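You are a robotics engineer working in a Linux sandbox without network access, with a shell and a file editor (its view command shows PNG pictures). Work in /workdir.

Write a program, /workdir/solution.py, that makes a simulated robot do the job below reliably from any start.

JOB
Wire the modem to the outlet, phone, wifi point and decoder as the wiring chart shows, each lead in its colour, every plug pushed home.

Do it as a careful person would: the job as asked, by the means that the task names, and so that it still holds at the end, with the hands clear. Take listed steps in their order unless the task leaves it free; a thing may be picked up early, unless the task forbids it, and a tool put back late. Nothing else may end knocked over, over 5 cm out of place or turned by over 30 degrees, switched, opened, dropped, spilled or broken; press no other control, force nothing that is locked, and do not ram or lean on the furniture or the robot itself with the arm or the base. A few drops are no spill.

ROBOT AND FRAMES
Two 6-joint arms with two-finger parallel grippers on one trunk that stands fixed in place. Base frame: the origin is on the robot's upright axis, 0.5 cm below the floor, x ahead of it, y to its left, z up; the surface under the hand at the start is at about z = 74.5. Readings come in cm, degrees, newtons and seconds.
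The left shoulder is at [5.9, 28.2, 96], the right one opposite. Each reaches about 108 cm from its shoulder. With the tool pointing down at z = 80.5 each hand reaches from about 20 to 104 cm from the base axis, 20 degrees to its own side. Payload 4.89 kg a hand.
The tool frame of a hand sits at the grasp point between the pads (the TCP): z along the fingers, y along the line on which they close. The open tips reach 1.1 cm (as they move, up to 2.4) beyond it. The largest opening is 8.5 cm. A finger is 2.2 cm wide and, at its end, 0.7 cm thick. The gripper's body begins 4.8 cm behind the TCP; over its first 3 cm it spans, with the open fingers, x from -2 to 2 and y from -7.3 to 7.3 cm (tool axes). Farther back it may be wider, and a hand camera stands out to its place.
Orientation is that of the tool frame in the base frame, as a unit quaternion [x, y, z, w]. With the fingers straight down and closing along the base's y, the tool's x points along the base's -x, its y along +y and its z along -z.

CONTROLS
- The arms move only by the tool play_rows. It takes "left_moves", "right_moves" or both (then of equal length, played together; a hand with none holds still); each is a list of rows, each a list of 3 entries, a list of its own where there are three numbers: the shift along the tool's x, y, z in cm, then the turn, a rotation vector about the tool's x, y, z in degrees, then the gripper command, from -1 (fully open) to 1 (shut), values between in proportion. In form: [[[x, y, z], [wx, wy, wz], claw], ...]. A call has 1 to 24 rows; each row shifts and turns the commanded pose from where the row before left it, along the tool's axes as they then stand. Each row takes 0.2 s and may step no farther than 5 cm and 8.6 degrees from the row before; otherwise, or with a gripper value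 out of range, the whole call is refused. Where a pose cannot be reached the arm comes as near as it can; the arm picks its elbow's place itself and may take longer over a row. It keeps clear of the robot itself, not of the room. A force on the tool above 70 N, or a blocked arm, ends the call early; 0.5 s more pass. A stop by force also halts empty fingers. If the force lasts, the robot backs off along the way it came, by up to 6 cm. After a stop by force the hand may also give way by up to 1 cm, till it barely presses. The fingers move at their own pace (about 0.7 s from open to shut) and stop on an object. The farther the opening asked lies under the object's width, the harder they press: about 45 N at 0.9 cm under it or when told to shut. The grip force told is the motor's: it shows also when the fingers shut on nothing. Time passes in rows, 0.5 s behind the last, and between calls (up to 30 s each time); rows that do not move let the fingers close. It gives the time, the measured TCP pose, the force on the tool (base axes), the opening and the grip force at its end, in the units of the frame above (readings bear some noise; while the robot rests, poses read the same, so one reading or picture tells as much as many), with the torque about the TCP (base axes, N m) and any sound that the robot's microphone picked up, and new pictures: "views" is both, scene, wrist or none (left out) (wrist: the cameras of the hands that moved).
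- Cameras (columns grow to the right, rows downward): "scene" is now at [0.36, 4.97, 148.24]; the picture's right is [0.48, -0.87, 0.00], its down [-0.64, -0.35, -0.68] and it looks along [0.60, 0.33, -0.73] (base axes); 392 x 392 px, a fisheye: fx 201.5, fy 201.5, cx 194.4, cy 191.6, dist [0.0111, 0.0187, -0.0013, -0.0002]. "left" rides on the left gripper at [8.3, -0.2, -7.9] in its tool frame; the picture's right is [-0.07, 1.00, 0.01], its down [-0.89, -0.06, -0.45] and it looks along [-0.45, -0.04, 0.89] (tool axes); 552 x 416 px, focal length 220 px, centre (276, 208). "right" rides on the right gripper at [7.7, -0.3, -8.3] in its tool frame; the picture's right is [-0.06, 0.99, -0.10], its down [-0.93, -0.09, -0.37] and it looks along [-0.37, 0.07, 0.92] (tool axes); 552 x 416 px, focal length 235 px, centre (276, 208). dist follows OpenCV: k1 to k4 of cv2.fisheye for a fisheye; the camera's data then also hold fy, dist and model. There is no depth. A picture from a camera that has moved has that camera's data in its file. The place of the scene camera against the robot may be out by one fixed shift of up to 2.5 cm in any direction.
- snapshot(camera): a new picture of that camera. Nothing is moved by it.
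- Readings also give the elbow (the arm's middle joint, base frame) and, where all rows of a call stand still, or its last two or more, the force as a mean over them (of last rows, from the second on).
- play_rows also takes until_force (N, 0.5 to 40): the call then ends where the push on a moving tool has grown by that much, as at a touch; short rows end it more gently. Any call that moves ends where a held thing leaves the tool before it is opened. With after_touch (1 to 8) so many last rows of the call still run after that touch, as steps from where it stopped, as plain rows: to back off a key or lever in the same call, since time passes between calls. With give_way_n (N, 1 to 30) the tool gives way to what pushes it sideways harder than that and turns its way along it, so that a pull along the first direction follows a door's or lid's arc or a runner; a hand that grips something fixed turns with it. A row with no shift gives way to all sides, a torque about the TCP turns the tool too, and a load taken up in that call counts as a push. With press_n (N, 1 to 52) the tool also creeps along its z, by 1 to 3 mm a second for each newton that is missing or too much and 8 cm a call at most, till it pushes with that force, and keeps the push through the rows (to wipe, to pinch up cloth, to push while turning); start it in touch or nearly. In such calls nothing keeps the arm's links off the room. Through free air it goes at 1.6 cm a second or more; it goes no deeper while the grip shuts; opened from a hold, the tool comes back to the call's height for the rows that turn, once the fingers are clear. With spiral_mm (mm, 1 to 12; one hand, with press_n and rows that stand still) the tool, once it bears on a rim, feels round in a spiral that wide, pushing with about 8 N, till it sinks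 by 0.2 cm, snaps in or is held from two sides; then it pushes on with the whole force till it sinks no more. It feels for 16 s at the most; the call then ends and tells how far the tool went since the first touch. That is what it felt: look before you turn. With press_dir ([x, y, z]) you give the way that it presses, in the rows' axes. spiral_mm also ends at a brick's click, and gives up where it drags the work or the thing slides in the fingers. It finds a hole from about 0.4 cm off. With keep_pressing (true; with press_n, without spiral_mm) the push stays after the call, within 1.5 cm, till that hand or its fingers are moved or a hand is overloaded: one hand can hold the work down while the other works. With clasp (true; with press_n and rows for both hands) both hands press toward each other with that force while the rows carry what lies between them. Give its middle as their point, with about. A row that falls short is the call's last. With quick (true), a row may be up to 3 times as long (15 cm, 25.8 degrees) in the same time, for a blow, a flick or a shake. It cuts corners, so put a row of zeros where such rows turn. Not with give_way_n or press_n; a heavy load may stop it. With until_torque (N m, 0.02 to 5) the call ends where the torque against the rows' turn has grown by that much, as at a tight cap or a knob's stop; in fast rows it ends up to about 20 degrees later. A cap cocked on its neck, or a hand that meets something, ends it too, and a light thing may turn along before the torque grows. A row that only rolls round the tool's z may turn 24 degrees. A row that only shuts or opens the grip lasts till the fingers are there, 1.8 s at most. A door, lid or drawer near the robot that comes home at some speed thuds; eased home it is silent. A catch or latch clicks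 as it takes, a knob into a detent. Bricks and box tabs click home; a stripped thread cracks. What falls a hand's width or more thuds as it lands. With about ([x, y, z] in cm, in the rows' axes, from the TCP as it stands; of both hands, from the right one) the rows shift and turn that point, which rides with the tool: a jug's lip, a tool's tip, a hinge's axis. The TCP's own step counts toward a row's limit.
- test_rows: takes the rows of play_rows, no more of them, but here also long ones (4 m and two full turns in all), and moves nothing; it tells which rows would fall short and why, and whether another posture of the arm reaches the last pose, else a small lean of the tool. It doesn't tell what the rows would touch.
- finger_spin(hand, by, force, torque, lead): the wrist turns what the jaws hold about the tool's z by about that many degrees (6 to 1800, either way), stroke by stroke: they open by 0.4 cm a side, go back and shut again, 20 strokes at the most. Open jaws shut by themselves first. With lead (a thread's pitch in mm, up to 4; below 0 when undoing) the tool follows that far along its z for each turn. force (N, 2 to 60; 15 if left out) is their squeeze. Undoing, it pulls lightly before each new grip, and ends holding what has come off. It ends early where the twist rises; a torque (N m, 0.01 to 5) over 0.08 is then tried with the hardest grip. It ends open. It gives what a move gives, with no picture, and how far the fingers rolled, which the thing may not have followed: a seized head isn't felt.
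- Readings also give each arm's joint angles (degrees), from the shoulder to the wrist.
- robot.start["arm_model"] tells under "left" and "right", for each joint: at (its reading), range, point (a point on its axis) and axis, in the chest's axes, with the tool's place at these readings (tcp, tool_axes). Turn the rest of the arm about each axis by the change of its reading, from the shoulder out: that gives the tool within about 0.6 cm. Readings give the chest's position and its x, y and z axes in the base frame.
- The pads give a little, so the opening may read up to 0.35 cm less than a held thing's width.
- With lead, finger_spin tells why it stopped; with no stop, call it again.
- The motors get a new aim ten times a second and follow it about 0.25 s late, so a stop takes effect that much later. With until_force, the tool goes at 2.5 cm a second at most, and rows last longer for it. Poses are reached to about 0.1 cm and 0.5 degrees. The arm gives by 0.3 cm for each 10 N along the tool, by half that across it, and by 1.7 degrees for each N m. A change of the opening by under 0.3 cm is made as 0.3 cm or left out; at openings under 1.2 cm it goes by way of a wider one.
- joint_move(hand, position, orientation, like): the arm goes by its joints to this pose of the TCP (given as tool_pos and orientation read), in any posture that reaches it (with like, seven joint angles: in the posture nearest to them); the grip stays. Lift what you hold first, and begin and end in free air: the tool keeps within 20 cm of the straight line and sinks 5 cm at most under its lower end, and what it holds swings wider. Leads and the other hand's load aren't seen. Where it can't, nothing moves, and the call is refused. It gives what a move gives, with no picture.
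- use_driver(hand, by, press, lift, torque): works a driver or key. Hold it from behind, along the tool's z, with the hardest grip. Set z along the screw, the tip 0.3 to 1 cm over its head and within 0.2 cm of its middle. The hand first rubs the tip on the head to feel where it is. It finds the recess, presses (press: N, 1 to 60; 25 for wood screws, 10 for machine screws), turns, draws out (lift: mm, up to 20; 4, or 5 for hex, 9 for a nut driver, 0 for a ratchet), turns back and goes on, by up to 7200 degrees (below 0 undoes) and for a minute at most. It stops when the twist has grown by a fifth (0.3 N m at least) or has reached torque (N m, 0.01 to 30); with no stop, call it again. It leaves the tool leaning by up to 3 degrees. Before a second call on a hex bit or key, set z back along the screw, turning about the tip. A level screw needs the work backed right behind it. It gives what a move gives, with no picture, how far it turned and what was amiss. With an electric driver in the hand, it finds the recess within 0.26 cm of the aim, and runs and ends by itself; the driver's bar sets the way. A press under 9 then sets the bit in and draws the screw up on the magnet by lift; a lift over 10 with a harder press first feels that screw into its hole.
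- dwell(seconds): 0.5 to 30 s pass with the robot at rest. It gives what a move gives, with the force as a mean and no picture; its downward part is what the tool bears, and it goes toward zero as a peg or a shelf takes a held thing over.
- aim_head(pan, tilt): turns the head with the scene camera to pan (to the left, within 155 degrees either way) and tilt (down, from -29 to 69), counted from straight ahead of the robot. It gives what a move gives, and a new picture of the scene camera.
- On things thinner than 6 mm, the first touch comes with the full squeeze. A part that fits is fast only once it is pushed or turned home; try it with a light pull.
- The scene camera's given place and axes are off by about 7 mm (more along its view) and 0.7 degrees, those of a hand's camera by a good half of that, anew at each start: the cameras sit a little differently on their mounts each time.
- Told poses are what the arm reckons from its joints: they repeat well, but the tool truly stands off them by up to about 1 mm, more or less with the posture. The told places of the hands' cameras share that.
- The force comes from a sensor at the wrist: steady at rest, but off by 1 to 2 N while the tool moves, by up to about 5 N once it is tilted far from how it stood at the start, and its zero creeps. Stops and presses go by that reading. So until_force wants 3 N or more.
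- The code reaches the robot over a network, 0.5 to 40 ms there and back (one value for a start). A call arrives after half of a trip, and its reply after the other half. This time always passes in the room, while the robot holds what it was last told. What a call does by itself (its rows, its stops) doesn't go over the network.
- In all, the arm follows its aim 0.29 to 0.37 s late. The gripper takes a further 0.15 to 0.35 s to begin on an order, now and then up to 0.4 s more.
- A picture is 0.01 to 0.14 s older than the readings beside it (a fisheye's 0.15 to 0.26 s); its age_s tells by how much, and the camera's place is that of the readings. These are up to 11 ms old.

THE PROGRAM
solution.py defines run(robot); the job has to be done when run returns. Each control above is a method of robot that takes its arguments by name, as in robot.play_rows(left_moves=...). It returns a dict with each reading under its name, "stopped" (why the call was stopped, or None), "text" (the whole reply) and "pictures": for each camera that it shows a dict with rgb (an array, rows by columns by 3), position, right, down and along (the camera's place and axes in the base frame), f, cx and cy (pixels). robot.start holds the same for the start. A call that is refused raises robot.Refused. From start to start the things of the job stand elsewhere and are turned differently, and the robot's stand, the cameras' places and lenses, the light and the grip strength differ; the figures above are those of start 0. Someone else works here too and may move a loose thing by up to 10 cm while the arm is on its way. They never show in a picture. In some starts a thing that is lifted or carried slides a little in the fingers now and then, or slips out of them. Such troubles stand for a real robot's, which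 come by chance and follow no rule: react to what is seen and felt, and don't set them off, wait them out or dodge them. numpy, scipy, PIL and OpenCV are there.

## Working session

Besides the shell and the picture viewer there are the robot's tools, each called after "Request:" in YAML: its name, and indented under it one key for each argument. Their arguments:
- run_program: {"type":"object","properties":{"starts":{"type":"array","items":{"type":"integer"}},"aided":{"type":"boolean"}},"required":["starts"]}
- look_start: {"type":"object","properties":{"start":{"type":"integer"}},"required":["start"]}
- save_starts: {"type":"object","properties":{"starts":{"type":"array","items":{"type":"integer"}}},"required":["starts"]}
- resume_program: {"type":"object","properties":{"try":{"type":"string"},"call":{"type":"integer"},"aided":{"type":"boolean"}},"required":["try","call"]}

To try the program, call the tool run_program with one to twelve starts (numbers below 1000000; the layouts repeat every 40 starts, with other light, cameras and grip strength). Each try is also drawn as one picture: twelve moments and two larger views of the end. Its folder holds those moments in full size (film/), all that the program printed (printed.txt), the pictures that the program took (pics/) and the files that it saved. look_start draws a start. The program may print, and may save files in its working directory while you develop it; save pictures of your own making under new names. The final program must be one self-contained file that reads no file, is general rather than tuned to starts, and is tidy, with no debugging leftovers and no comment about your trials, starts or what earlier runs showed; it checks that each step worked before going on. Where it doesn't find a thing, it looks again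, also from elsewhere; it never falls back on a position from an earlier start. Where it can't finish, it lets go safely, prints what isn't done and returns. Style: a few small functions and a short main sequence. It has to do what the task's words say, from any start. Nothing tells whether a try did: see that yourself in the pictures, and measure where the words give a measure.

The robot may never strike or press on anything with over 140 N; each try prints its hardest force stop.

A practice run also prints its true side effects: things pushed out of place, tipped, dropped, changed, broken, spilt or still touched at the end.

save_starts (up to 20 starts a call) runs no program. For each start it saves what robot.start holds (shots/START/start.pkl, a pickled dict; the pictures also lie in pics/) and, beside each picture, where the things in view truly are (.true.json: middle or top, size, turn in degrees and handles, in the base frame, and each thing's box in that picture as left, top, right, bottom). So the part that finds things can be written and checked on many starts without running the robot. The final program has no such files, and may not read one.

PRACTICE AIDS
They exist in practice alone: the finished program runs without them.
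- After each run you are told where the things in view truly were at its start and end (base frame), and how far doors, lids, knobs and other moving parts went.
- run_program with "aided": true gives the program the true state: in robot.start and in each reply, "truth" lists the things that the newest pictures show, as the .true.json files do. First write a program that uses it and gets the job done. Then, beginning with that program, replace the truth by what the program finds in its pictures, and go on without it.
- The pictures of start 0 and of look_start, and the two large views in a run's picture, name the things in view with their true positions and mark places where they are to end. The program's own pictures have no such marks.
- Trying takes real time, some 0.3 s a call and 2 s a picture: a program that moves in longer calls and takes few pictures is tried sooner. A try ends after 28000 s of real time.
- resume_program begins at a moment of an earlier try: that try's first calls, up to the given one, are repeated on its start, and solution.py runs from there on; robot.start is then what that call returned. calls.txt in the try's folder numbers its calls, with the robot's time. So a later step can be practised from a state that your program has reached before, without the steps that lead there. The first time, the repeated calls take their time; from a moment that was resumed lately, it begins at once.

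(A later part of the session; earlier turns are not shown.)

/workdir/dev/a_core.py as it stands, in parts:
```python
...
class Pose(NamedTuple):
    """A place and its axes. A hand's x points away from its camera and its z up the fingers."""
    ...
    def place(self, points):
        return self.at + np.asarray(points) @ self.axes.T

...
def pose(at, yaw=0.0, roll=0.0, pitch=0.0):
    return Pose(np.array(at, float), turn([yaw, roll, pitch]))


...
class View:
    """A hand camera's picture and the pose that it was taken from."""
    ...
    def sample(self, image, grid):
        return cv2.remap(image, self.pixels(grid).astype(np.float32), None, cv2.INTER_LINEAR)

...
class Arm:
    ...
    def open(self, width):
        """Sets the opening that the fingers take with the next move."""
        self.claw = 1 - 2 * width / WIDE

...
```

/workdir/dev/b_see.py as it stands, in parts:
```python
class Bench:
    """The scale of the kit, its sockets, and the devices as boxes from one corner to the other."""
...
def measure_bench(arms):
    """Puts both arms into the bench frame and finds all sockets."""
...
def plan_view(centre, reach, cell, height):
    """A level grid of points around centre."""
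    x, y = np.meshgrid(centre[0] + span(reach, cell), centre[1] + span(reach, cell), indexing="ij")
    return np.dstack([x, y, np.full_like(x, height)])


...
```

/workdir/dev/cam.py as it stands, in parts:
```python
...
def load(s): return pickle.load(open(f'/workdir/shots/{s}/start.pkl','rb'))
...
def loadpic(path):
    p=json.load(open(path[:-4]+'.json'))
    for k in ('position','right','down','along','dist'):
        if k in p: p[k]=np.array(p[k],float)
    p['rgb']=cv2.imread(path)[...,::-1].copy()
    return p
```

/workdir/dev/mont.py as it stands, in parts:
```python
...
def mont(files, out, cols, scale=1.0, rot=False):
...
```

```bash
cd /workdir && cat dev/c_act.py | head -400
```

```text
def cord_signs(sights, colour, rays, across):
    """For each ray, how much of the colour lies along it, and how far it stands out as a line (both 0 to 1)."""
    left, *inner, right = (np.array([sight.view.sample(sight.layers[colour], rays + side * across) for sight in sights])
                           for side in (-0.7, -0.2, 0, 0.2, 0.7))
    middle = np.mean(inner, 0)
    contrast = np.sqrt(np.maximum(np.sum(((middle - left) * (middle - right))[..., :3], -1), 0))
    return middle[..., 3].mean((0, 1)), np.mean(contrast / (contrast + 20), (0, 1))


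def vetted(sights, plug):
    """The plug with its score cut if it lacks a colourless nose or a cord, as a patch of sunlight does."""
    metal = plug.pose.place(corners((1.45, 1.7, 1.95), (-0.25, 0, 0.25), [0.2]))[None]
    nose = np.array([sight.view.sample(sight.view.rgb, metal) for sight in sights], float)
    tint = np.median(np.ptp(nose, axis=-1) / (nose.max(-1) + 10))
    yaw = bearing(plug.pose.axes[:, 0])
    rays = plug.pose.place(-2.8 * X) - np.arange(0.2, 2.6, 0.25)[:, None, None] * heading(yaw + span(30, 3))
    line = max(cord_signs([sight], plug.colour, rays, heading(yaw + 90))[1].max() for sight in sights)
    trust = np.interp(tint, [0.25, 0.5], [1, 0.8]) * np.interp(line, [0.3, 0.6], [0.8, 1])
    return plug._replace(score=trust * plug.score)


def overhead(arm, eye, yaw=0.0):
    """The pose with the fingers straight down that puts the arm's camera at eye."""
    return pose(eye, yaw).then(pose(-arm.camera.at))


def call_up(arms, suits):
    """The arm that suits best (the lowest value), with the other one parked."""
    arm, other = sorted(arms, key=suits)
    other.park()
    return arm


SURVEY = corners((-15, -28, -43), (0, 14, -14, 30, -30, 46, -46), [29])


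def candidates(sight, bench, doubted):
    """The loose plugs in the sight, the likeliest first. They count for less at the doubted places."""
    plugs = [vetted([sight], plug) for plug in loose_plugs(sight)
             if bench.clears(plug.pose.at) and abs(plug.pose.at[1]) < 58]
    return ranked(plug._replace(score=plug.score - 0.25 * nearness(plug.pose.at, doubted, 1.5)) for plug in plugs)


def search(arms, bench, colour, count, doubted):
    """Looks over the table, first where the lead was last seen, till it has seen that many of its plugs."""
    hint = bench.last_seen.get(colour, SURVEY[0])
    stations = [eye for eye in SURVEY + random.uniform(-1, 1, SURVEY.shape) * [1, 4, 1]
                if any(arm.reaches(overhead(arm, eye)) for arm in arms)]
    found = []
    for index, eye in enumerate(sorted(stations, key=lambda eye: np.linalg.norm((eye - hint)[:2]))):
        arm = call_up(arms, lambda arm: (not arm.reaches(overhead(arm, eye)), np.linalg.norm(arm.hand.at - eye)))
        seen = candidates(Sight(arm.look_from(overhead(arm, eye)), bench), bench, doubted)
        log("  survey", arm.name, eye, *seen)
        bench.last_seen.update({plug.colour: plug.pose.at for plug in reversed(seen) if plug.score > 0.8})
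        found = distinct(found + [plug for plug in seen if plug.colour == colour and plug.score > 0.35])
        if sum(plug.score > 0.85 + 0.04 * len(doubted) - 0.02 * index for plug in found) >= count:
            break
    return found[:count]


def nearness(point, others, radius):
    return sum(np.exp(-np.sum((point - other)[:2] ** 2) / radius ** 2) for other in others)


def close_up_poses(arm, plug):
    """Two poses to look at the plug from, nearer to the arm where it would not reach them."""
    for back in (0, 3, 6):
        middle = np.array([min(plug.at[0] - 3, -14) - back, plug.at[1] + back * arm.side, 20])
        pair = [overhead(arm, middle + side * 4 * heading(bearing(plug.axes[:, 1]))) for side in (-1, 1)]
        if all(map(arm.reaches, pair)):
            break
    return pair


def close_up(arm, bench, rough):
    """Two sights from either side of the plug, and the plug as they show it."""
    sights = [Sight(arm.look_from(hand), bench) for hand in close_up_poses(arm, rough.pose)]
    guesses = [rough.pose.then(pose([x, 0, 0], yaw)) for x, yaw in ((0, 0), (-1, 0), (1, 0), (0, 180))]
    flat = likeliest(fit_plug(sights, rough.colour, guess, [0.6, 0.6, 0, 10, 0, 0]) for guess in guesses)
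    propped = [fit_plug(sights, rough.colour, flat.pose.shifted(lift * Z), [spread, spread, 0.7, 8, 25, 12])
               for lift, spread in ((0, 0.3), (1, 0.6), (2.5, 1.1))]
    on_nose = [fit_plug(sights, rough.colour, flat.pose.then(pose(1.6 * Z, yaw, pitch=-55)), [1, 1, 0.3, 15, 0, 10])
               for yaw in (0, 180)]
    free = likeliest(propped + on_nose)
    raised = free.pose.at[2] > flat.pose.at[2] + 0.2 and free.score > flat.score + 0.1
    log("  close", arm.name, flat, free, raised)
    return sights, free._replace(pose=free.pose.shifted(-0.2 * Z)) if raised else flat


def trace_cord(sights, plug, length):
    """Poses along the cord, a centimetre apart, each pointing toward the plug. Short bleached stretches are bridged."""
    at, yaw, path, sure = plug.pose.place([-2.4, 0, 0]), bearing(plug.pose.axes[:, 0]), [], 3
    turns, climbs, _ = corners(span(40, 4), span(0.6, 0.15), [0]).T
    while sure <= length and len(path) < sure + 7:
        path.append(pose(at, yaw))
        rays = at + np.arange(0.5, 2.6, 0.25)[:, None, None] * (climbs[:, None] * Z - heading(yaw + turns))
        rays[..., 2] = np.maximum(rays[..., 2], 0.3)
        share, line = cord_signs(sights, plug.colour, rays, heading(yaw + 90))
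        best = np.argmax(0.7 * share + 0.6 * line - 0.002 * abs(turns) - 0.15 * abs(climbs + 0.15))
        if share[best] - 0.001 * abs(turns[best]) > (0.15 if len(path) <= sure else 0.35):
            sure = max(sure, len(path) + 1)
        at, yaw = rays[2, best], yaw + turns[best]
    return path[:min(sure, length)]


def clutter_gauge(sights, plug, cord):
    """A function that tells for points how surely (0 to 1) something but this plug and cord lies or hangs there."""
    parts = [(plug.pose, (REAR - 0.15, FRONT + 0.15), HALF_WIDTH + 0.1, HALF_HEIGHT),
             (plug.pose, (-2.6, NOSE + 0.2), 0.65, 0.4), *((piece, (-0.8, 0.8), 0.45, 0.2) for piece in cord)]
    images = []
    for sight in sights:
        own = np.zeros_like(sight.shares)
        for part, ends, y, z in parts:
            sight.view.fill(own, part.place(sight.scale * corners(ends, (-y, y), (-z, z))),
                            [float(colour in (plug.colour, GREY)) for colour in range(len(LEAD_COLOURS))])
        images.append(np.minimum(np.sum(sight.shares * (1 - own), -1), 1))

    def gauge(points):
        lying, hanging = ([sight.view.sample(image, points * [1, 1, 0] + height * Z)
                           for sight, image in zip(sights, images)] for height in (0.5, 2.5))
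        return np.maximum(np.max(lying, 0), np.min(hanging, 0))
    return gauge


# Choosing a grasp

def hand_shape(opening):
    """Points on the outside of the gripper and its camera, in the hand's frame."""
    heights = np.arange(-TIP, 20, 0.6)
    half_x = np.interp(heights, [-TIP, 1, 2.7, 7.8, 9, 16, 17], [1.1, 1.1, 1.5, 2.0, 3.9, 4.2, 6])
    half_y = np.interp(heights, [-TIP, 0, 2.7, 6.5, 9, 10, 16, 17],
                       [opening / 2 + 0.7, opening / 2 + 1.5, opening / 2 + 3.2, 6.5, 6.5, 4.3, 4.2, 6])
    rings = [corners((-x, 0, x), (-y, 0, y), [z]) for x, y, z in zip(half_x, half_y, heights)]
    return np.vstack(rings + [corners((-11, -8, -5), (-3, 0, 3), (7.3, 12))])


class Grasp(NamedTuple):
    cost: float
    hand: Pose
    opening: float
    pluggable: bool
    run_up: float = 0.0

    @property
    def landing(self):
        """Where the fingers come down, to slide back from there."""
        return self.hand.shifted(self.run_up * heading(bearing(self.hand.axes[:, 0])))


def hand_over(spot, roll, pitch, opening, height=0.0):
    """The hand's pose with its fingertips either side of spot, as low as the table lets them."""
    axes = turn([bearing(spot.axes[:, 0]), roll, pitch])
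    lowest = 0.15 + abs(axes[2, :2]) @ [1.1, opening / 2 + 0.6]
    return Pose(np.array([*spot.at[:2], max(lowest, height)]) + TIP * axes[:, 2], axes)


def body_grasps(plug, extra):
    """The ways to take the plug so that it can be plugged in. The hand leans with one that slopes steeply."""
    slope = angles_of(plug.pose.axes)[2]
    lean = slope - np.clip(slope, -18, 25)
    for (along, run_up, drawback), opening, (roll, pitch) in itertools.product(
            ((-0.55, 0, 0.1), (-1.1, 0, 0.22), (-0.55, 2.6, 0.38), (-0.55, 4.4, 0.5)),
            (2.8, 2.1), ((0, 15), (0, 4), (0, 30), (10, 8), (-10, 8))):
        spot = plug.pose.then(pose(along * X))
        cost = extra + drawback + 0.06 * (2.8 - opening) + 0.01 * abs(roll) + 0.003 * abs(pitch - 15)
        yield Grasp(cost, hand_over(spot, roll, pitch + lean, opening, spot.at[2] - 0.3), opening, True, run_up)


def moving_grasps(piece, width, extra):
    """The ways to take a piece of the lead just to move it."""
    for skew, flip, pitch, aside in itertools.product((0, -25, 25), (0, 180), (5, 30, 50), (0, -0.4, 0.4)):
        opening = width + 1.4 + 0.03 * abs(skew)
        cost = extra + 0.006 * abs(skew) + 0.004 * pitch + 0.1 * abs(aside) + 0.0002 * flip
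        spot = piece.then(pose(aside * Y, skew + flip))
        yield Grasp(cost, hand_over(spot, 0, pitch, opening, spot.at[2] - 1.9 + 0.75 * width), opening, False)


def cord_grasps(sights, colour, piece, extra):
    """The ways to take a piece of cord; they cost more where it is not plain to see."""
    line = piece.place(span(1, 0.25)[None, :, None] * X)
    seen = np.mean([sight.view.sample(sight.shares, line)[..., colour] for sight in sights])
    return moving_grasps(piece, CORD_WIDTH, extra + max(0.7 - seen, 0))


def plug_grasps(sights, plug, cord, clutter, tries):
    """All ways to take the plug. A plug under a cord is not lifted, and the more tries, the less a detour pays."""
    covered = 6 * np.mean(clutter(plug.pose.place(corners(span(1.6, 0.2) - 0.6, span(0.8, 0.2), [0]))[None]) > 0.55)
    detour = 0.55 + 0.1 * tries
    log("  covered", covered)
    yield from body_grasps(plug, covered)
    for along in (0, 0.9):
        yield from moving_grasps(plug.pose.then(pose(along * X)), 2 * HALF_WIDTH, detour + covered - 0.1)
    for index, piece in enumerate(cord[1:]):
        yield from cord_grasps(sights, plug.colour, piece, detour + 0.02 * index)


def choose_grasp(arm, bench, options, cord, clutter, failed):
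    """The cheapest grasp that the arm can make without meeting a device, or None."""
    prints = np.array([grasp.landing.place(corners(span(1.2, 0.4), span(1, 0.15) * (grasp.opening / 2 + 0.7), [-TIP]))
                       for grasp in options])
    line = cKDTree(np.vstack([piece.place(span(0.4, 0.2)[:, None] * X)[:, :2] for piece in cord]))
    room = line.query(prints.reshape(len(options), 7, -1, 3)[:, :, [0, 3, -4, -1], :2])[0].min((1, 2))
    costs = 5 * clutter(prints).mean(1) + 3 * np.maximum(0.5 - room, 0) + [
        grasp.cost + 0.5 * nearness(under.mean(0), failed, 1.4) for grasp, under in zip(options, prints)]
    for index in np.argsort(costs):
        grasp = options[index]
        shape = hand_shape(grasp.opening)
        if all(arm.reaches(hand) and bench.clears(hand.place(shape)) for hand in (grasp.landing, grasp.hand)):
            log("  grasp", grasp.cost, costs[index], grasp.hand, grasp.opening, grasp.pluggable, grasp.run_up)
            failed.append(prints[index].mean(0))
            return grasp
    return None


def wide_sights(arm, bench, x, y):
    """Three sights that take in a whole lead."""
    return [Sight(arm.look_from(overhead(arm, [x + ahead, y + aside, 26])), bench)
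            for ahead, aside in ((0, -4), (0, 4), (-7, 0))]


def far_grasp(arm, bench, sights, plug, length, failed):
    """The cord as traced from the plug, what lies around it, and a grasp about that far along it."""
    cord = trace_cord(sights, plug, length + 5)
    clutter = clutter_gauge(sights, plug, cord[-16:])
    options = [grasp for index, piece in enumerate(cord[15:], 15)
               for grasp in cord_grasps(sights, plug.colour, piece, 0.03 * abs(index - length))]
    grasp = options and choose_grasp(arm, bench, options, cord, clutter, failed)
    log_picture(sights, plug, cord, grasp, 25)
    return cord, clutter, grasp


# Picking up, carrying and pushing home

def pick(arm, grasp):
    """Closes the fingers at the grasp. True if they hold one thing."""
    arm.open(grasp.opening)
    if not arm.go(grasp.landing.shifted(11 * Z)):
        return False
    if arm.go(grasp.landing.shifted(2 * Z), until_force=8):
        arm.go(grasp.landing, 0.4, until_force=8)
    if grasp.run_up and np.linalg.norm(arm.hand.at - grasp.landing.at) < 0.2:
        arm.go(grasp.hand, 0.4, until_force=6)
    if np.linalg.norm(arm.hand.at - grasp.hand.at) > 0.6:
        log("  blocked", arm)
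        return False
    arm.grip(0)
    log("  gripped", arm)
    return 0.1 < arm.opening < 2.15


def lifted(hand, height):
    """The way up to that height and then away from the devices."""
    above = hand.shifted(max(height - hand.at[2], 1.5) * Z)
    return [above] + [above.shifted((-8 - hand.at[0]) * X)] * int(hand.at[0] > -7)


def shake_off(arm):
    """Takes the hand gently farther from the sockets than a cord reaches, working the fingers if one hangs on."""
    start = arm.hand
    for _ in range(6):
        arm.open(WIDE)
        if arm.go(arm.parking(arm.side), until_force=7):
            arm.snagged = False
            return
        log("  hooked", arm)
        arm.go(start, until_force=7)
        arm.grip(0)
    raise GiveUp(f"a cord is caught on the {arm.name} hand")


def let_go(arm):
    """Opens the fingers a little and takes the hand up and away from the devices."""
    if arm.claw == 1:
        arm.grip(max(arm.opening + 1.0, 2.4))
    for goal in lifted(arm.hand, 14):
        arm.snagged |= not arm.go(goal, until_force=7)
    if arm.snagged:
        shake_off(arm)


def carry(arm, *goals):
    """Moves what is held through the poses. False if it snags or slips out."""
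    for goal in goals:
        if not arm.go(goal, until_force=7) or arm.opening < 0.1:
            log("  carry stopped", arm)
            arm.snagged |= arm.opening > 0.1
            return False
    return True


def lay_down(arm, goal, beyond=0):
    """Carries what is held over to the goal and lowers it there, coming down from beyond it."""
    if carry(arm, *lifted(arm.hand, goal.at[2] + 4.5), goal.shifted(4.5 * Z + beyond)):
        arm.go(goal.shifted(0.5 * Z), until_force=5)
        return True
    return False


def at_socket(bench, socket, held):
    """The hand's pose at which the nose of the held plug meets the mouth of the socket."""
    return pose(bench.sockets[socket] - NOSE * bench.scale * X).then(held.inverse())


USUAL_HOLD = hand_over(pose([-0.55, 0, 0]), 0, 15, 2.8).inverse().then(pose(HALF_HEIGHT * Z))


def hold_of(hand, plug):
    """The plug's pose in the hand: the fingers have centred and squared it."""
    held = hand.inverse().then(plug.pose)
    return pose(held.at * [1, 0, 1], pitch=angles_of(held.axes)[2])


def holds_body(arm):
    """Whether the shut fingers hold something thicker than a cord or a plug's boot."""
    return arm.opening > 1.1


def sits_square(arm, bench):
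    """Whether the fingers lie on the plug's sides. It is thinner the other way and thicker across its edges."""
    return abs(arm.opening / bench.scale - 2 * HALF_WIDTH) < 0.06


def slid_back(arm, bench, held, colour):
    """Lifts the plug a little and looks whether it has slid too far back in the fingers to go home."""
    carry(arm, arm.hand.shifted(3.5 * Z))
    expected, shifts = arm.hand.then(held), np.arange(-3, 1, 0.1)
    poses = np.array([[*expected.place(shift * X), *angles_of(expected.axes)] for shift in shifts])
    shift = shifts[plug_scores(Sight(arm.look(), bench), colour, poses, 0.05).argmax()]
    log("  slid", shift, held, truth_held(arm))
    return shift < -1


def square_up(arm, helper, bench, held, colour):
    """Has the other hand take the held plug by its nose and roll it. True once it sits in the usual hold."""
    middle = np.mean([bench.sockets[end] for end in WIRING[colour]], 0)
    showing = pose(middle + [-22, 0, 11], -80 * arm.side, pitch=36).then(held.inverse())
    if not (spares_table(showing) and carry(arm, *lifted(arm.hand, 12), showing)):
        return False
    plug = arm.hand.then(held)
    log("  shown", arm, held, truth_held(arm))
    nose = helper.frame.then(arm.frame.inverse()).then(plug).then(pose((FRONT + 0.35 + TIP) * X, 180, pitch=90))
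    helper.open(2.8)
    if helper.go(nose.then(pose(5 * Z))) and helper.go(nose, until_force=5):
        for way in (1, -1, -1, 1):
            helper.grip(0)
            if helper.opening < 0.3:
                break
            arm.grip(3.2)
            angle = way * (35 if helper.opening > 1.25 * bench.scale else 90)
            helper.roll(angle)
            arm.go(plug.then(USUAL_HOLD.inverse()))
            log("  rolled", angle, helper)
            arm.grip(0)
            helper.grip(2.8)
            helper.roll(-angle)
            log("  regripped", arm, truth_held(arm))
            if sits_square(arm, bench):
                break
    helper.go(helper.hand.then(pose(8 * Z)))
    helper.park()
    return carry(arm, pose(arm.hand.at, -80 * arm.side, pitch=15)) and sits_square(arm, bench)


def push_home(arm, bench, socket, mouth):
    """Pushes the held plug in from the socket's mouth, feeling for the way if need be. True once it snaps."""
    def stuck(least, most=np.inf):
        return not arm.snapped and holds_body(arm) and least < arm.hand.at[0] - mouth.at[0] < most

    arm.snapped = False
    arm.go(mouth.shifted(X), 0.15, until_force=5)
    for surely_in in (0.52, 1.2):
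        if stuck(-1):
            arm.push(14)
            log("  pushed", arm.hand.at - mouth.at, arm)
        if stuck(-1, surely_in):
            arm.push(12, spiral_mm=8)
            log("  spiral", arm.hand.at - mouth.at, arm)
        for force in FORCES:
            if stuck(0.2, 1.75):
                arm.push(force, 4, keep_pressing=True)
                log("  push", force, arm.hand.at - mouth.at, arm)
    if stuck(0.8):
        push_from_behind(arm, at_socket(bench, socket, USUAL_HOLD))
    arm.push(1)
    return arm.snapped


def push_from_behind(arm, mouth):
    """Takes a plug that is too stiff for the fingers' friction by its boot, so that they bear on its back."""
    arm.push(1)
    arm.grip(2.0)
    arm.go(mouth.shifted([-1.7, 0, -0.35]))
    arm.grip(0)
    log("  boot", arm)
    for force in (14, *FORCES, max(FORCES)):
        if not arm.snapped and arm.opening > 0.55:
            arm.push(force, 4, keep_pressing=True)
            log("  behind", arm.hand.at - mouth.at, arm)
```

```bash
cd /workdir && cat dev/c_act.py | tail -n +401; cat dev/z_dev.py; cat dev/build.sh dev/final.sh dev/s.sh
```

```text
def plug_in(arm, bench, socket, held):
    """Brings the held plug to the socket and pushes it home. If that fails, it is drawn back."""
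    mouth = at_socket(bench, socket, held)
    if not (arm.reaches(mouth) and bench.clears(mouth.place(hand_shape(1.5)) + 1.2 * X, 0)
            and carry(arm, *lifted(arm.hand, mouth.at[2] + 1.8), mouth.shifted([-6, 0, 1.8]))):
        return
    log("  in hand", held, truth_held(arm))
    if carry(arm, mouth.shifted([-1.5, 0, 0.3]), mouth.shifted(-0.5 * X)) and push_home(arm, bench, socket, mouth):
        bench.home.add(socket)
    else:
        arm.go(arm.hand.shifted(-3 * X), 0.3, until_force=40)


def clear_spots(bench, plug, clutter, socket, taut):
    """Poses on the table to which the plug can be drawn, the best first. taut stretches a seated cord that far."""
    places = corners(np.arange(-38, -10, 1.5), span(45, 1.5), [0])
    moved, aside = np.linalg.norm(places - plug.pose.at, axis=1), abs(places - bench.sockets[socket])[:, 1]
    anchor = plug.pose.place(-14 * X)
    costs = 0.01 * abs(moved - 8) + 0.1 * np.maximum(14 - np.linalg.norm(places - anchor, axis=1), 0)
    for root in (bench.sockets[end] - 8 * X for end in WIRING[plug.colour] if end in bench.home):
        stretched = np.linalg.norm(places - root, axis=1)
        if taut:
            anchor, costs = root, 0.02 * abs(stretched - taut)
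        costs += 0.3 * np.maximum(stretched - (taut or 32) - 2, 0) + 0.005 * aside
    costs += 0.2 * np.maximum(5 - moved, 0) + 0.004 * aside
    spots = [pose(at, bearing(at - anchor)) for at in places]
    patch = corners(span(3.6, 0.4), span(3.6, 0.4), [0.5])
    costs += 4 * clutter(np.array([spot.place(patch) for spot in spots])).mean(1)
    return [spots[index] for index in np.argsort(costs)]


def takers(arms, bench, socket):
    """The arms that can work at the socket."""
    mouth = at_socket(bench, socket, USUAL_HOLD)
    return [arm for arm in arms if arm.reaches(mouth, 3)] or [min(arms, key=lambda arm: arm.stretch(mouth)[0])]


def lay_out(arms, arm, bench, plug, socket, grasp, clutter, taut):
    """Lays the held plug where an arm can take it to its socket, or tows it out by its cord.

    A plug that dangles from its cord is drawn backward as it lands, so that it does not stay on its nose.
    """
    hold = pose(plug.pose.at * [1, 1, 0], bearing(plug.pose.axes[:, 0])).inverse().then(grasp.hand)
    drag = 0
    if np.linalg.norm(hold.at[:2]) > 10:
        way = unit(unit((grasp.hand.at - plug.pose.at) * [1, 1, 0]) - 1.2 * X)
        goals = (grasp.hand._replace(at=np.clip(grasp.hand.at + way * far, [-34, -46, 0], [0, 46, 10]))
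                 for far in (14, 10, 6))
    else:
        if not holds_body(arm):
            drag, hold = 5, hold.shifted(min(TIP + 0.3 - hold.at[2], 0) * Z)
        elif grasp.pluggable:
            hold = pose(HALF_HEIGHT * Z).then(hold_of(grasp.hand, plug).inverse())
        able = takers(arms, bench, socket)
        goals = (spot.then(hold) for spot in clear_spots(bench, plug, clutter, socket, taut)
                 if abs(bearing(spot.axes[:, 0])) < 135
                 and any(taker.reaches(spot.then(USUAL_HOLD.inverse()), 7) for taker in able))
    goal = next(filter(arm.reaches, goals), grasp.hand)
    log("  shift to", goal)
    if not lay_down(arm, goal, drag * goal.then(hold.inverse()).axes[:, 0]) and arm.opening > 0.1:
        lay_down(arm, grasp.hand)


# The job

def next_end(bench, plugs, sockets, failed):
    """The plug to take next and its socket, paired so that the cord need not cross itself.

    The one nearer the devices goes first, unless the other lies near the table's edge or is plainer to get at.
    """
    def merit(pair):
        score, at = pair[0].score, pair[0].pose.at
        setbacks = 20 * int(nearness(at, failed, 10) / 2) + len(failed) * random.normal()
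        return abs(at[0] + 39) + 60 * min(score, 0.9) - setbacks

    if len(plugs) < 2:
        return plugs[0], sockets[0]
    left = plugs[0].pose.axes[:, 1] + plugs[1].pose.axes[:, 1]
    return max(zip(sorted(plugs, key=lambda plug: plug.pose.at @ left),
                   sorted(sockets, key=lambda name: bench.sockets[name][1])), key=merit)


def arm_for(arms, bench, plug, socket):
    """The arm that can best take the plug and, if possible, bring it to the socket."""
    def suits(arm):
        hand = plug.pose.then(USUAL_HOLD.inverse())
        takes = all(map(arm.reaches, [hand.shifted(8 * Z), *close_up_poses(arm, plug.pose)]))
        return not (takes and arm in takers(arms, bench, socket)), not takes, arm.stretch(hand)[0]
    return call_up(arms, suits)


def shows_plug(arm, bench, colour, socket):
    """Whether two sights from above show the socket's hole filled; the lead's colour before it counts too."""
    mouth = bench.sockets[socket]
    yaw = min((-90, 90), key=lambda yaw: arm.stretch(overhead(arm, mouth, yaw))[0])
    sights = [Sight(arm.look_from(overhead(arm, mouth + [-6, 0, 21] + aside * heading(yaw), yaw)), bench)
              for aside in (-8, 2)]
    lines = mouth - heading(span(6, 2))[:, None] * np.arange(2.6 if colour == GREY else 1, 4, 0.2)[:, None]
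    share = np.min([sight.view.sample(sight.shares, lines)[..., colour] for sight in sights], 0).mean(1).max()
    log("  socket", socket, Plug(share, pose(mouth - 1.1 * X), colour))
    black = socket in DEVICES and DEVICES[socket][1] is BLACK_SOCKET
    empty, limit = (BLACK_SOCKET, 0.48) if black else (WHITE_SOCKET, 0.7)
    return sweep([sight.view for sight in sights], empty, mouth, (0.12, 0.2, 0.3))[0] < limit + 0.15 * share


def secure(arms, bench, colour, socket):
    """Looks whether the socket holds its plug. One that was not heard to snap is pushed home."""
    snapped = socket in bench.home
    bench.home.discard(socket)
    mouth = at_socket(bench, socket, USUAL_HOLD)
    arm = call_up(arms, lambda arm: (not arm.reaches(mouth, 6), not arm.reaches(mouth),
                                     np.linalg.norm(arm.hand.at - mouth.at)))
    present = shows_plug(arm, bench, colour, socket)
    if present and not snapped:
        gripped = pick(arm, Grasp(0, mouth.shifted(0.6 * X), 2.4, True))
        if gripped:
            push_home(arm, bench, socket, mouth)
        let_go(arm)
        present = gripped and shows_plug(arm, bench, colour, socket)
    if present:
        bench.home.add(socket)


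def deliver(arms, arm, bench, socket, held, colour):
    """Plugs in the held plug, squaring it up in the fingers if need be."""
    helper = next(other for other in arms if other is not arm)
    if sits_square(arm, bench):
        plug_in(arm, bench, socket, held)
    if socket not in bench.home and holds_body(arm) and square_up(arm, helper, bench, held, colour):
        plug_in(arm, bench, socket, USUAL_HOLD)


def handle(arms, arm, bench, sights, plug, socket, failed):
    """Takes the plug and plugs it in, or lays it out for a better grasp. False if there is nothing to take."""
    cord = trace_cord(sights, plug, 30)
    clutter = clutter_gauge(sights, plug, cord)
    options = list(plug_grasps(sights, plug, cord, clutter, len(failed)))
    grasp = choose_grasp(arm, bench, options, cord, clutter, failed)
    log_picture(sights, plug, cord, grasp)
    if not grasp:
        return False
    gripped = pick(arm, grasp)
    real = holds_body(arm) or (gripped and not grasp.pluggable)
    if gripped:
        held = hold_of(arm.hand, plug)
        ready = grasp.pluggable and real and arm in takers(arms, bench, socket)
        if ready and not (grasp.run_up and slid_back(arm, bench, held, plug.colour)):
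            deliver(arms, arm, bench, socket, held, plug.colour)
        if socket not in bench.home and arm.opening > 0.1:
            lay_out(arms, arm, bench, plug, socket, grasp, clutter, 0 if grasp.pluggable else 32)
    at_mouth = np.linalg.norm(arm.hand.at - bench.sockets[socket]) < 10
    let_go(arm)
    if at_mouth and socket not in bench.home:
        secure(arms, bench, plug.colour, socket)
    return real


def draw_out(arms, bench, colour, socket, failed):
    """Follows the cord from its seated plug and draws its far end, which is out of sight, into the open."""
    seated = Plug(1, pose(bench.sockets[next(end for end in WIRING[colour] if end != socket)] - 1.1 * X), colour)
    arm = call_up(arms, lambda arm: arm.stretch(seated.pose)[0])
    log("TRY draw", arm.name, 0)
    sights = wide_sights(arm, bench, -22, seated.pose.at[1])
    cord, clutter, grasp = far_grasp(arm, bench, sights, seated, 42, failed)
    if grasp and pick(arm, grasp):
        length = np.argmin([np.linalg.norm(piece.at - grasp.hand.at) for piece in cord])
        end = Plug(0, cord[length].then(pose([0, 0, 0], 180)), colour)
        lay_out(arms, arm, bench, end, socket, grasp, clutter, 0.55 * length)
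    let_go(arm)


def lay_across(arm, goal, side):
    """Lifts the held lead clear of the table, and lays it down with its plugs trailing to that side."""
    start = arm.hand
    if not carry(arm, start.shifted(15 * Z), start.shifted([-8, 0, 33]), goal.shifted([0, 22 * side, 31]),
                 goal.shifted([0, 21 * side, 24]), goal.shifted(0.8 * Z)):
        carry(arm, arm.hand.shifted((start.at[2] + 1 - arm.hand.at[2]) * Z))


def set_aside(arms, bench, colour):
    """Lifts a lead that lies on the wrong side by its middle and lays it where no wired cord will cover it."""
    side, doubted, failed = np.sign(bench.sockets[WIRING[colour][1]][1]), [], []
    for _ in range(3):
        plugs = search(arms, bench, colour, 1, doubted)
        x, y, _ = plugs[0].pose.place(-12 * X) if plugs else np.zeros(3)
        if y * side > -2 or x < -26:
            return
        arm = call_up(arms, lambda arm: arm.side * side)
        log("TRY aside", arm.name, 0)
        sights = wide_sights(arm, bench, min(x - 3, -15), np.clip(y, -36, 36))
        plug = fit_plug(sights, colour, plugs[0].pose, [0.6, 0.6, 0, 10, 0, 0])
        *_, grasp = far_grasp(arm, bench, sights, plug, 25, failed)
        if not grasp:
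            doubted.append(plug.pose.at)
        elif pick(arm, grasp):
            middle = np.mean([piece.at for piece in trace_cord(sights, plug, 50)], 0)
            lead = pose(grasp.hand.at * [1, 1, 0], bearing(middle - grasp.hand.at))
            lane = pose([-17 - 6 * colour, arm.parking(0.5 * arm.side).at[1], 0], 80 * side)
            lay_across(arm, lane.then(lead.inverse().then(grasp.hand)), side)
            bench.last_seen[colour] = lane.place(20 * X)
        let_go(arm)


def try_plug(arms, bench, colour, sockets, doubted, failed):
    """Handles one loose plug of the lead. False if none is made out."""
    plugs = search(arms, bench, colour, len(sockets), doubted)
    if not plugs:
        return False
    rough, socket = next_end(bench, plugs, sockets, failed)
    arm = arm_for(arms, bench, rough, socket)
    log("TRY", socket, arm.name, max(a.reply["t"] for a in arms))
    sights, plug = close_up(arm, bench, rough)
    plain = vetted(sights, plug).score > 0.54 - 0.07 * min(nearness(rough.pose.at, doubted, 10), 2.5)
    if not (plain and handle(arms, arm, bench, sights, plug, socket, failed)):
        doubted.append(rough.pose.at)
        return False
    if socket in bench.home:
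        failed.clear()
    return True


def wire(arms, bench, colour):
    """Plugs in both ends of a lead."""
    doubted, failed = [], []
    for _ in range(12):
        sockets = [name for name in WIRING[colour] if name not in bench.home]
        if sockets and not try_plug(arms, bench, colour, sockets, doubted, failed) and len(sockets) == 1:
            draw_out(arms, bench, colour, sockets[0], failed)


def check_and_mend(arms, bench):
    """Looks at every socket, and plugs in what is missing."""
    for _ in range(2):
        for socket in sorted(bench.sockets, key=lambda name: bench.sockets[name][1]):
            secure(arms, bench, [socket in ends for ends in WIRING].index(True), socket)
        if len(bench.home) == len(bench.sockets):
            return
        for colour in range(len(WIRING)):
            wire(arms, bench, colour)


def withdraw(arm):
    """Sets down what the hand may still hold and takes it gently out of the way."""
    with contextlib.suppress(GiveUp, arm.robot.Refused):
        if arm.claw == 1:
            arm.go(arm.hand.shifted((TIP + 1 - arm.hand.at[2]) * Z), until_force=5)
            let_go(arm)
        arm.park(until_force=7)


def run(robot):
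    arms, home = [Arm(robot, "left", 1), Arm(robot, "right", -1)], set()
    try:
        bench = measure_bench(arms)
        log_end(arms, bench)
        home = bench.home
        for colour in range(len(WIRING)):
            for later in range(len(WIRING) - 1, colour, -1):
                set_aside(arms, bench, later)
            wire(arms, bench, colour)
        check_and_mend(arms, bench)
    except (GiveUp, robot.Refused) as reason:
        print("Stopped:", reason)
    for arm in arms:
        withdraw(arm)
    missing = [socket for ends in WIRING for socket in ends if socket not in home]
    print("Not plugged in: " + ", ".join(missing) if missing else "All eight plugs are home.")


# ---- development only ----
import pickle, traceback
np.set_printoptions(suppress=True,precision=2,linewidth=200)
LOG=[]; SHOTS=[]; TRUTH=[]; PICS=[]; NAMES=list(LEAD_COLOURS)
def fmt(x):
    if isinstance(x,Plug):
        t=[(np.linalg.norm(p.at-x.pose.at),p) for n,p in TRUTH if n==NAMES[x.colour]]
        e=''
        if t:
            d,p=min(t,key=lambda a:a[0]); e='(ok)' if d<.25 and p.axes[:,0]@x.pose.axes[:,0]>.995 else f'(true {fmt(p)})' if d<2 else '(FALSE)'
        return f'{NAMES[x.colour]}:{x.score:.2f}@{fmt(x.pose)}{e}'
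    if isinstance(x,Pose):
        return ','.join(f'{v:.2f}' for v in x.at)+'/'+','.join(f'{v:.0f}' for v in angles_of(x.axes))
    if isinstance(x,Arm):
        return f"{fmt(x.hand)} F{x.force.round().astype(int)} op{x.opening} {x.reply.get('heard') or ''} {str(x.reply['stopped'] or '')[:90]}"
    return f'{x:.2f}' if isinstance(x,(float,np.floating)) else str(x)
def log(*a): LOG.append(' '.join(map(fmt,a)))
def log_move(arm,goal,moved,options):
    if (not moved and not options) or (moved and np.linalg.norm(arm.hand.at-goal.at)>.6): log('  SHORT',goal,arm)
def _look(self):
    r=self.robot.snapshot(camera=self.name); p=r['pictures'][self.name]
    TRUTH[:]=[(t['name'].split()[0],self.frame.then(pose(t['centre'],t['yaw']+90,0,t['tilt']-90))) for t in r.get('truth',[]) if t['name'].endswith('plug')]
    SHOTS.append(dict(arm=self.name,frame=tuple(self.frame),err=tuple(self.mount_error),hand=tuple(self.hand),opening=self.opening,truth=[(n,tuple(q)) for n,q in TRUTH],line=len(LOG),home=set(B.home) if BENCH else set(),t=r.get('t')))
    return View(p,self.frame,self.mount_error)
Arm.look=_look
def truth_held(arm):
    arm.look()
    return min((arm.hand.inverse().then(p) for n,p in TRUTH),key=lambda p:np.linalg.norm(p.at),default=None)
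HELD=[None]
def log_held(h): HELD[0]=h
def log_picture(sights,plug,cord,grasp,R=12):
    v=sights[0].view; g=plan_view(plug.pose.place((12-R)*X),R,R/150,.6)[::-1,::-1]
    im=v.sample(v.rgb,g)[...,::-1].copy(); px=lambda p:tuple(int(round(c)) for c in ((g[0,0]-p)/R*150)[1::-1])
    for c in cord: cv2.circle(im,px(c.at),1,(255,0,255),-1)
    cv2.line(im,px(plug.pose.at),px(plug.pose.place([2.3,0,0])),(0,0,255))
    if grasp:
        for s in (-1,1): cv2.polylines(im,[np.int32([px(grasp.hand.place([x,s*(grasp.opening/2+y),-TIP])) for x,y in ((-1.1,0),(1.1,0),(1.1,.7),(-1.1,.7))])],True,(255,255,0))
    cv2.putText(im,f'{len(PICS)} {NAMES[plug.colour]} {plug.score:.2f}',(3,14),0,.5,(255,255,255)); PICS.append(im); log('  picture',len(PICS)-1)
def log_end(arms,bench):
    global BENCH,B; BENCH=(bench.scale,bench.sockets); B=bench
def verdict():
    """last true sighting of each socket"""
    out={}
    for m in SHOTS:
        l=LOG[m['line']] if m['line']<len(LOG) else ''
        for c,ends in enumerate(WIRING):
            for e in ends:
                if l.startswith(f'  socket {e} '):
                    d=[p[0]-B.sockets[e] for n,p in m['truth'] if n==NAMES[c]]; d=[x[0] for x in d if abs(x[1:]).max()<.4 and x[0]>-3]
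                    out[e]=round(float(d[0]),2) if d else None
    return {e:out.get(e) for e in B.sockets if out.get(e) is None or out[e]<-1.45}
_run=run; BENCH=None
def run(robot):
    try: _run(robot)
    except Exception: print(traceback.format_exc()[-700:])
    if BENCH: print('truly',*[k+(f'={v}' if v else '') for k,v in verdict().items()] or '-','tries',sum(l.startswith('TRY') for l in LOG))
    open('log.txt','w').write('\n'.join(LOG)+'\n'); pickle.dump((SHOTS,BENCH),open('shots.pkl','wb'))
    if PICS:
        P=PICS+[PICS[0]*0]*(-len(PICS)%5); cv2.imwrite('grasps.jpg',np.vstack([np.hstack(P[i:i+5]) for i in range(0,len(P),5)]))
cd /workdir/dev; cat a_core.py b_see.py c_act.py z_dev.py > ../solution.py; cd ..; python3 -c "import solution"
cd /workdir/dev; cat a_core.py b_see.py c_act.py | grep -vE '^\s*log(_[a-z]+)?\(' > ../solution.py
python3 -m py_compile ../solution.py && rm -rf ../__pycache__; grep -nE 'log|truth' ../solution.py; wc -l ../solution.py
python3 /workdir/dev/show.py "$@" | sed -E 's/\(true[^)]*\)//; s/ [0-9.]+\/[0-9.]+ #/ #/; s/ (p|28|40):[0-9.]+ (28:[0-9.]+ )?(40:[0-9.]+ )?SNAP/ SNAP/g; s/ +stopped in row [0-9]+ \([a-z ]*\)://' | cut -c1-${W:-190}
```

```bash
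cd /workdir && cat dev/t46.py; echo ------; cat dev/t38.py; echo -----; cat dev/t39.py; echo ----; cat dev/show.py; echo; cat dev/resume.py; sed -n 1,5p runs/034_start172/calls.txt | cut -c1-300; ls runs/034_start172/pics | sed -n 1,10p; cat runs/034_start172/pics/$(ls runs/034_start172/pics | sed -n 41p)
```

```text
"""the last look at each of the eight sockets, one run per row"""
from rec import *
I=[]
for d in sorted(glob.glob('/workdir/runs/'+sys.argv[1]+'_*')):
    files=sorted(glob.glob(d+'/pics/*.png'),key=lambda f:int(os.path.basename(f).split('_')[0]))[-16:]
    for k in range(14,-1,-2):
        a,b=[View(loadpic(f),pose([0,0,0]),pose([0,0,0])) for f in files[k:k+2]]
        h=unit((b.camera.at-a.camera.at)*[1,1,0]); x=np.cross(h,Z); x*=np.sign(x[0])
        mouth=a.camera.at+8*h+6*x-21*Z
        g=pose(mouth,bearing(x)).place(plan_view([0.5,0],5.2,.085,0)[::-1,::-1])
        im=(255*(a.sample(a.rgb,g)[...,::-1]/255.)**.75).astype(np.uint8).copy()
        if k==14: cv2.putText(im,d[-3:],(2,118),0,.45,(255,255,0))
        I.append(im)
mont(I,'/workdir/v/a.png',8)
------
from rec import *
r=Run('024_start108'); d='/workdir/runs/023_start108'
files=sorted([f for f in glob.glob(d+'/pics/*.png') if not os.path.basename(f).startswith('000')],key=lambda f:int(os.path.basename(f).split('_')[0]))
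M={m['arm']:m for m in r.shots}
def view(f):
    m=M['left' if 'left' in f else 'right']; return View(loadpic(f),Pose(*m['frame']),Pose(*m['err']))
end=Pose(*M['right']['frame']).place([58.4,-49.6,75.1])
if __name__=='__main__':
    print(end,len(files))
    print(' '.join(f"{i}:{'LR'['right' in f]}{view(f).camera.at[0]:.0f},{view(f).camera.at[1]:.0f},{view(f).camera.at[2]:.0f}" for i,f in enumerate(files) if i>55))
-----
from t38 import *
r.bench.home=set(r.bench.sockets)-{'decoder'}
I=[]
for i in (56,57,58,89,100,101,102,140,152):
    v=view(files[i]); s=Sight(v,r.bench); im=v.rgb[...,::-1].copy()
    for p in loose_plugs(s):
        if p.colour==3 and p.score>.45:
            a,b=v.pixels(p.pose.place([[0,0,0],[2.3,0,0]])).astype(int); cv2.line(im,a,b,(255,0,255)); cv2.putText(im,f'{p.score:.2f}',a+[5,-12],0,.4,(255,255,0))
    cv2.putText(im,str(i),(3,14),0,.5,(255,255,255)); I.append(im)
mont(I,'/workdir/v/a.png',3)
----
"""compact log: python3 dev/show.py run [from to]"""
import sys,re
L=open(f'/workdir/runs/{sys.argv[1]}/log.txt').read().split('\n'); out=[]; n=0
r1=lambda t:re.sub(r'-?\d+\.\d\d+',lambda m:f'{float(m[0]):.1f}',t).replace('-0,','0,').replace(',0,-0','').replace(',0,0','')
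for i,l in enumerate(L):
    w=l.split()
    if not w: continue
    if w[0]=='survey': n+=1
    elif w[0]=='TRY': out.append(f'{len(out)} s{n} '+' '.join(w[1:-2])+' '+w[-2][0]); n=0
    elif not out: continue
    elif w[0]=='close':
        P=re.findall(r"\w+:([\d.-]+)@([^ (]+)(\(.*?\))?",l); p=P[w[-1]=='True']; out[-1]+=f' {p[0]}@{r1(p[1])}{r1(p[2]) if p[2]!="(ok)" else ""}'
    elif w[0]=='grasp': out[-1]+=f' {"body"+"-slide"*(float(w[-1])>0) if w[-2]=="True" else "cord"} {w[1]}/{w[2]}'
    elif w[0]=='covered': out[-1]+=f' cov{w[1]}'*(float(w[1])>.05)
    elif w[0]=='picture': out[-1]+=f' #{w[1]}'
    elif w[0]=='gripped': out[-1]+=' '+re.search(r'op\S+',l)[0]
    elif w[0]=='in':
        a,b=[[float(x) for x in re.split('[,/]',t)] for t in (w[2],w[3] if w[3]!='None' else '9,9,9/9,9,9')]
        if max(abs(x-y) for x,y in zip(a[:3],b[:3]))>.2 or max(abs(x-y) for x,y in zip(a[3:],b[3:]))>4: out[-1]+=f' HELD {r1(w[2])} true {r1(w[3])}'
    elif w[0] in('pushed','spiral','push'):
        out[-1]+=f' {w[0][0] if w[0]!="push" else w[1]}:'+re.search(r'\[ *(\S+)',l)[1]+(' SNAP' if 'snap' in l else '')
    elif w[0]=='shown': out[-1]+=' SQUARE'
    elif w[0] in('rolled','regripped','boot','behind'): out[-1]+=' '+w[0][:3]+re.search(r'op(\S+)',l)[1]+(' SNAP' if 'snap' in l else '')
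    elif w[0]=='shift': out[-1]+=' shift '+r1(w[2])
    elif w[0]=='socket':
        m=re.search(r':([\d.-]+)@([^,]+)',l)
        if float(m[1])<.6 or float(m[2])<-1.5: out[-1]+=f' sock {w[1]} {m[1]}@{m[2]}'+('F' if 'FALSE' in l else '')
    else: out[-1]+=' !'+r1(l.strip())[:110]
a,b=(int(sys.argv[2]),int(sys.argv[3])) if len(sys.argv)>2 else (0,99)
print('\n'.join(out[a:b]))

"""resume.py RUN TRY 'code': writes a solution.py that restores the bench and runs code; prints the call to resume at"""
import sys,pickle,os,numpy as np
run,k,code=sys.argv[1],int(sys.argv[2]),sys.argv[3]; d='/workdir/runs/'+run
shots,b=pickle.load(open(d+'/shots.pkl','rb')); L=open(d+'/log.txt').read().split('\n')
l=[i for i,x in enumerate(L) if x.startswith('TRY')][k]
n=max(i for i,m in enumerate(shots) if m['line']<=l)
calls=[x.split() for x in open(d+'/calls.txt')]; c=[int(x[0]) for x in calls if x[3]=='snapshot'][n]
fr={m['arm']:[[np.asarray(a).tolist() for a in m[q]] for q in('frame','err')] for m in shots}
model=pickle.load(open('/workdir/shots/0/start.pkl','rb'))['arm_model']
model={s:{'point':np.asarray(model[s]['point']).tolist()} for s in('left','right')}
os.system('sh /workdir/dev/build.sh')
open('/workdir/solution.py','a').write(f'''
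def _run(robot):
    global FORCES
    robot.start.setdefault('arm_model',{model})
    arms=[Arm(robot,"left",1),Arm(robot,"right",-1)]
    for a in arms: a.frame,a.mount_error=[Pose(*map(np.array,p)) for p in {fr}[a.name]]
    bench=Bench({float(b[0])},{{n:np.array(v) for n,v in { {n:v.tolist() for n,v in b[1].items()} }.items()}}); bench.home=set({list(shots[n]['home'])})
    log_end(arms,bench)
    {code}
''')
print('call',c-1)
1 0.0 s snapshot
2 0.1 s snapshot
3 2.9 s play_rows
4 2.9 s snapshot
5 5.6 s play_rows
000_left.json
000_left.png
000_right.json
000_right.png
000_scene.json
000_scene.png
001_left.json
001_left.png
002_right.json
002_right.png
{"position": [62.89, 12.26, 88.55], "right": [-0.4387, 0.6014, -0.6679], "down": [0.0078, 0.7457, 0.6662], "along": [0.8987, 0.287, -0.3318], "f": 249.7, "cx": 276.0, "cy": 208.0, "age_s": 0.046}
```

```bash
cd /workdir/dev && cat rec.py && cat > off.py <<'EOF'
"""calibration of an unaided run from its own pictures"""
from rec import *
class Off:
    def __init__(s,run):
        d='/workdir/runs/'+run
        s.files=sorted([f for f in glob.glob(d+'/pics/*.png') if not os.path.basename(f).startswith('000')],key=lambda f:int(os.path.basename(f).split('_')[0]))
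        c='/tmp/off_'+run+'.pkl'
        if not os.path.exists(c):
            it=iter(s.files[2:])
            class A:
                def __init__(a,n,side): a.name,a.side=n,side; a.frame=a.mount_error=pose([0,0,0])
                def aimed(a,*x): return None
                def park(a): pass
                def look_from(a,h):
                    f=next(it); assert a.name in f
                    return View(loadpic(f),a.frame,a.mount_error)
            arms=[A('left',1),A('right',-1)]; b=measure_bench(arms)
            pickle.dump(({a.name:(tuple(a.frame),tuple(a.mount_error)) for a in arms},b.scale,b.sockets),open(c,'wb'))
        s.M,sc,so=pickle.load(open(c,'rb')); s.bench=Bench(sc,so)
    def view(s,i):
        f=s.files[i]; m=s.M['left' if 'left' in f else 'right']; return View(loadpic(f),Pose(*m[0]),Pose(*m[1]))
    def frame(s,n='left'): return Pose(*s.M[n][0])
    def path(s,a,b):
        return ' '.join(f"{i}:{'LR'['right' in s.files[i]]}"+','.join(f'{v:.0f}' for v in s.view(i).camera.at) for i in range(a,min(b,len(s.files))))
    def plans(s,idx,centre=None,R=20,cols=4,px=320,gamma=.75):
        I=[]
        for i in idx:
            v=s.view(i); c=v.camera.at+[4,0,0] if centre is None else centre
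            g=plan_view(c,R,2*R/px,.6)[::-1,::-1]
            im=(255*(v.sample(v.rgb,g)[...,::-1]/255.)**gamma).astype(np.uint8).copy(); cv2.putText(im,str(i),(3,14),0,.5,(255,255,0)); I.append(im)
        mont(I,'/workdir/v/a.png',cols)
if __name__=='__main__':
    o=Off(sys.argv[1]); print(o.path(int(sys.argv[2]),int(sys.argv[3])))
EOF
python3 off.py 034_start172 22 140
```

```text
"""recorded runs"""
import pickle,glob,sys,re,os
sys.path.insert(0,'/workdir'); sys.path.insert(0,'/workdir/dev')
src=''.join(open('/workdir/dev/'+f).read() for f in ('a_core.py','b_see.py','c_act.py','z_dev.py')); exec(src)
from cam import loadpic
from mont import mont
class Run:
    def __init__(s,name):
        s.dir=d='/workdir/runs/'+name; s.name=name
        s.shots,b=pickle.load(open(d+'/shots.pkl','rb')); s.bench=Bench(*b) if b else None
        s.files=sorted([f for f in glob.glob(d+'/pics/*.png') if not os.path.basename(f).startswith('000')],key=lambda f:int(os.path.basename(f).split('_')[0]))
        s.log=open(d+'/log.txt').read().split('\n')
    def view(s,i):
        m=s.shots[i]; return View(loadpic(s.files[i]),Pose(*m['frame']),Pose(*m['err']))
    def truth(s,i): return [(n,Pose(*p)) for n,p in s.shots[i]['truth']]
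    def at(s,line): return [i for i,m in enumerate(s.shots) if m['line']==line and i<len(s.files)]
    def lines(s,key): return [i for i,l in enumerate(s.log) if l.startswith(key)]
def parse(t):
    m=re.search(r'(\w+):([\d.-]+)@([^/]+)/([-\d,]+)',t); return Plug(float(m[2]),pose(eval(m[3]),*eval(m[4])),NAMES.index(m[1]))
def runs(pat): return [Run(os.path.basename(d)) for d in sorted(glob.glob('/workdir/runs/'+pat)) if os.path.exists(d+'/shots.pkl')]
def fake_arms(r):
    class R: start=pickle.load(open('/workdir/shots/0/start.pkl','rb'))
    out=[]
    for n,s in(('left',1),('right',-1)):
        a=Arm.__new__(Arm); a.robot,a.name,a.side=R,n,s
        i=max(i for i,m in enumerate(r.shots[:len(r.files)]) if m['arm']==n); m=r.shots[i]; a.frame=Pose(*m['frame']); a.camera=Pose(*m['hand']).inverse().then(r.view(i).camera); out.append(a)
    return out
22:L-14,-2,28 23:L-14,-12,29 24:L-28,1,29 25:L-27,-3,30 26:L-27,13,30 27:L-14,-2,29 28:L-27,-11,29 29:R-16,-28,28 30:R-16,-18,20 31:R-19,-25,20 32:L-14,-10,30 33:L-14,-2,30 34:L-27,-11,30 35:R-15,-31,29 36:L-27,2,29 37:R-28,-34,28 38:R-42,-16,29 39:L-14,18,29 40:R-14,-45,28 41:L-42,-3,28 42:L-28,14,29 43:R-42,-33,28 44:R-27,-48,29 45:L-42,14,28 46:L-14,28,29 47:L-27,31,29 48:R-43,-49,29 49:L-10,2,20 50:L-17,-1,20 51:L-14,-13,28 52:L-15,-0,29 53:L-27,-15,29 54:R-15,-31,28 55:L-28,-4,30 56:L-27,-29,28 57:L-28,11,29 58:L-15,17,30 59:R-44,-14,29 60:R-28,-42,29 61:R-15,-48,28 62:L-43,3,28 63:R-42,-34,28 64:L-15,27,29 65:L-43,16,29 66:R-42,-44,28 67:L-27,30,28 68:L-42,29,28 69:L-15,47,30 70:L-28,45,30 71:L-42,43,30 72:L-23,-15,20 73:L-17,-20,20 74:L-15,-15,29 75:L-15,1,30 76:L-27,-12,28 77:R-14,-29,28 78:L-28,3,30 79:R-27,-32,29 80:L-15,14,30 81:R-14,-42,28 82:L-43,-11,29 83:L-42,-27,29 84:L-43,1,29 85:L-28,17,29 86:R-28,-44,29 87:L-42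,17,29 88:L-14,29,30 89:R-42,-48,28 90:L-28,33,29 91:L-43,27,29 92:L-15,47,29 93:L-28,48,29 94:L-42,47,28 95:L-25,-20,20 96:L-16,-21,20 97:L-15,-1,28 98:R-15,-28,29 99:R-28,-16,29 100:R-27,-0,28 101:R-27,-28,29 102:L-14,12,29 103:L-12,-0,20 104:L-18,-5,20 105:L-14,1,30 106:L-15,-12,29 107:L-14,11,29 108:L-29,1,30 109:L-27,-12,30 110:L-28,12,30 111:R-15,-30,28 112:L-43,-1,29 113:L-15,29,29 114:R-28,-32,29 115:L-28,27,30 116:R-43,-15,28 117:L-42,15,30 118:R-15,-42,29 119:R-43,-34,29 120:R-28,-44,29 121:L-42,31,30 122:L-16,48,28 123:L-27,47,29 124:L-42,44,28 125:R-43,-50,28 126:L-20,-12,20 127:L-13,-11,20 128:L-15,0,29 129:L-27,2,30 130:L-14,18,29 131:L-28,-16,30 132:L-27,18,28 133:R-15,-32,28 134:R-28,-28,28 135:L-15,27,28 136:L-42,1,28 137:L-43,-16,30 138:L-28,28,29 139:L-42,17,29
```

```bash
cd /workdir/dev && python3 -c "
from off import *
o=Off('034_start172')
I=[]
for i in (22,23,29,30,31,39):
    im=o.view(i).rgb[...,::-1].copy(); cv2.putText(im,str(i),(3,14),0,.5,(255,255,0)); I.append(im)
mont(I,'/workdir/v/a.png',3)
print(o.bench.sockets, o.frame().place([[73.5,17.7,75.6],[72.7,14.7,75.4]]))
"
```

```text
{'DSL': array([0.  , 6.22, 3.56]), 'PHONE': array([0.  , 2.07, 3.56]), 'LAN 1': array([ 0.  , -2.07,  3.56]), 'LAN 2': array([ 0.  , -6.22,  3.56]), 'outlet': array([-0.  , 35.5 ,  3.57]), 'phone': array([ 0.  , 21.5 ,  3.55]), 'decoder': array([ -0.  , -21.5 ,   3.55]), 'wifi point': array([ -0.  , -36.47,   3.54])} [[-11.54  -0.05   0.91]
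 [-12.71  -2.93   0.71]]
```

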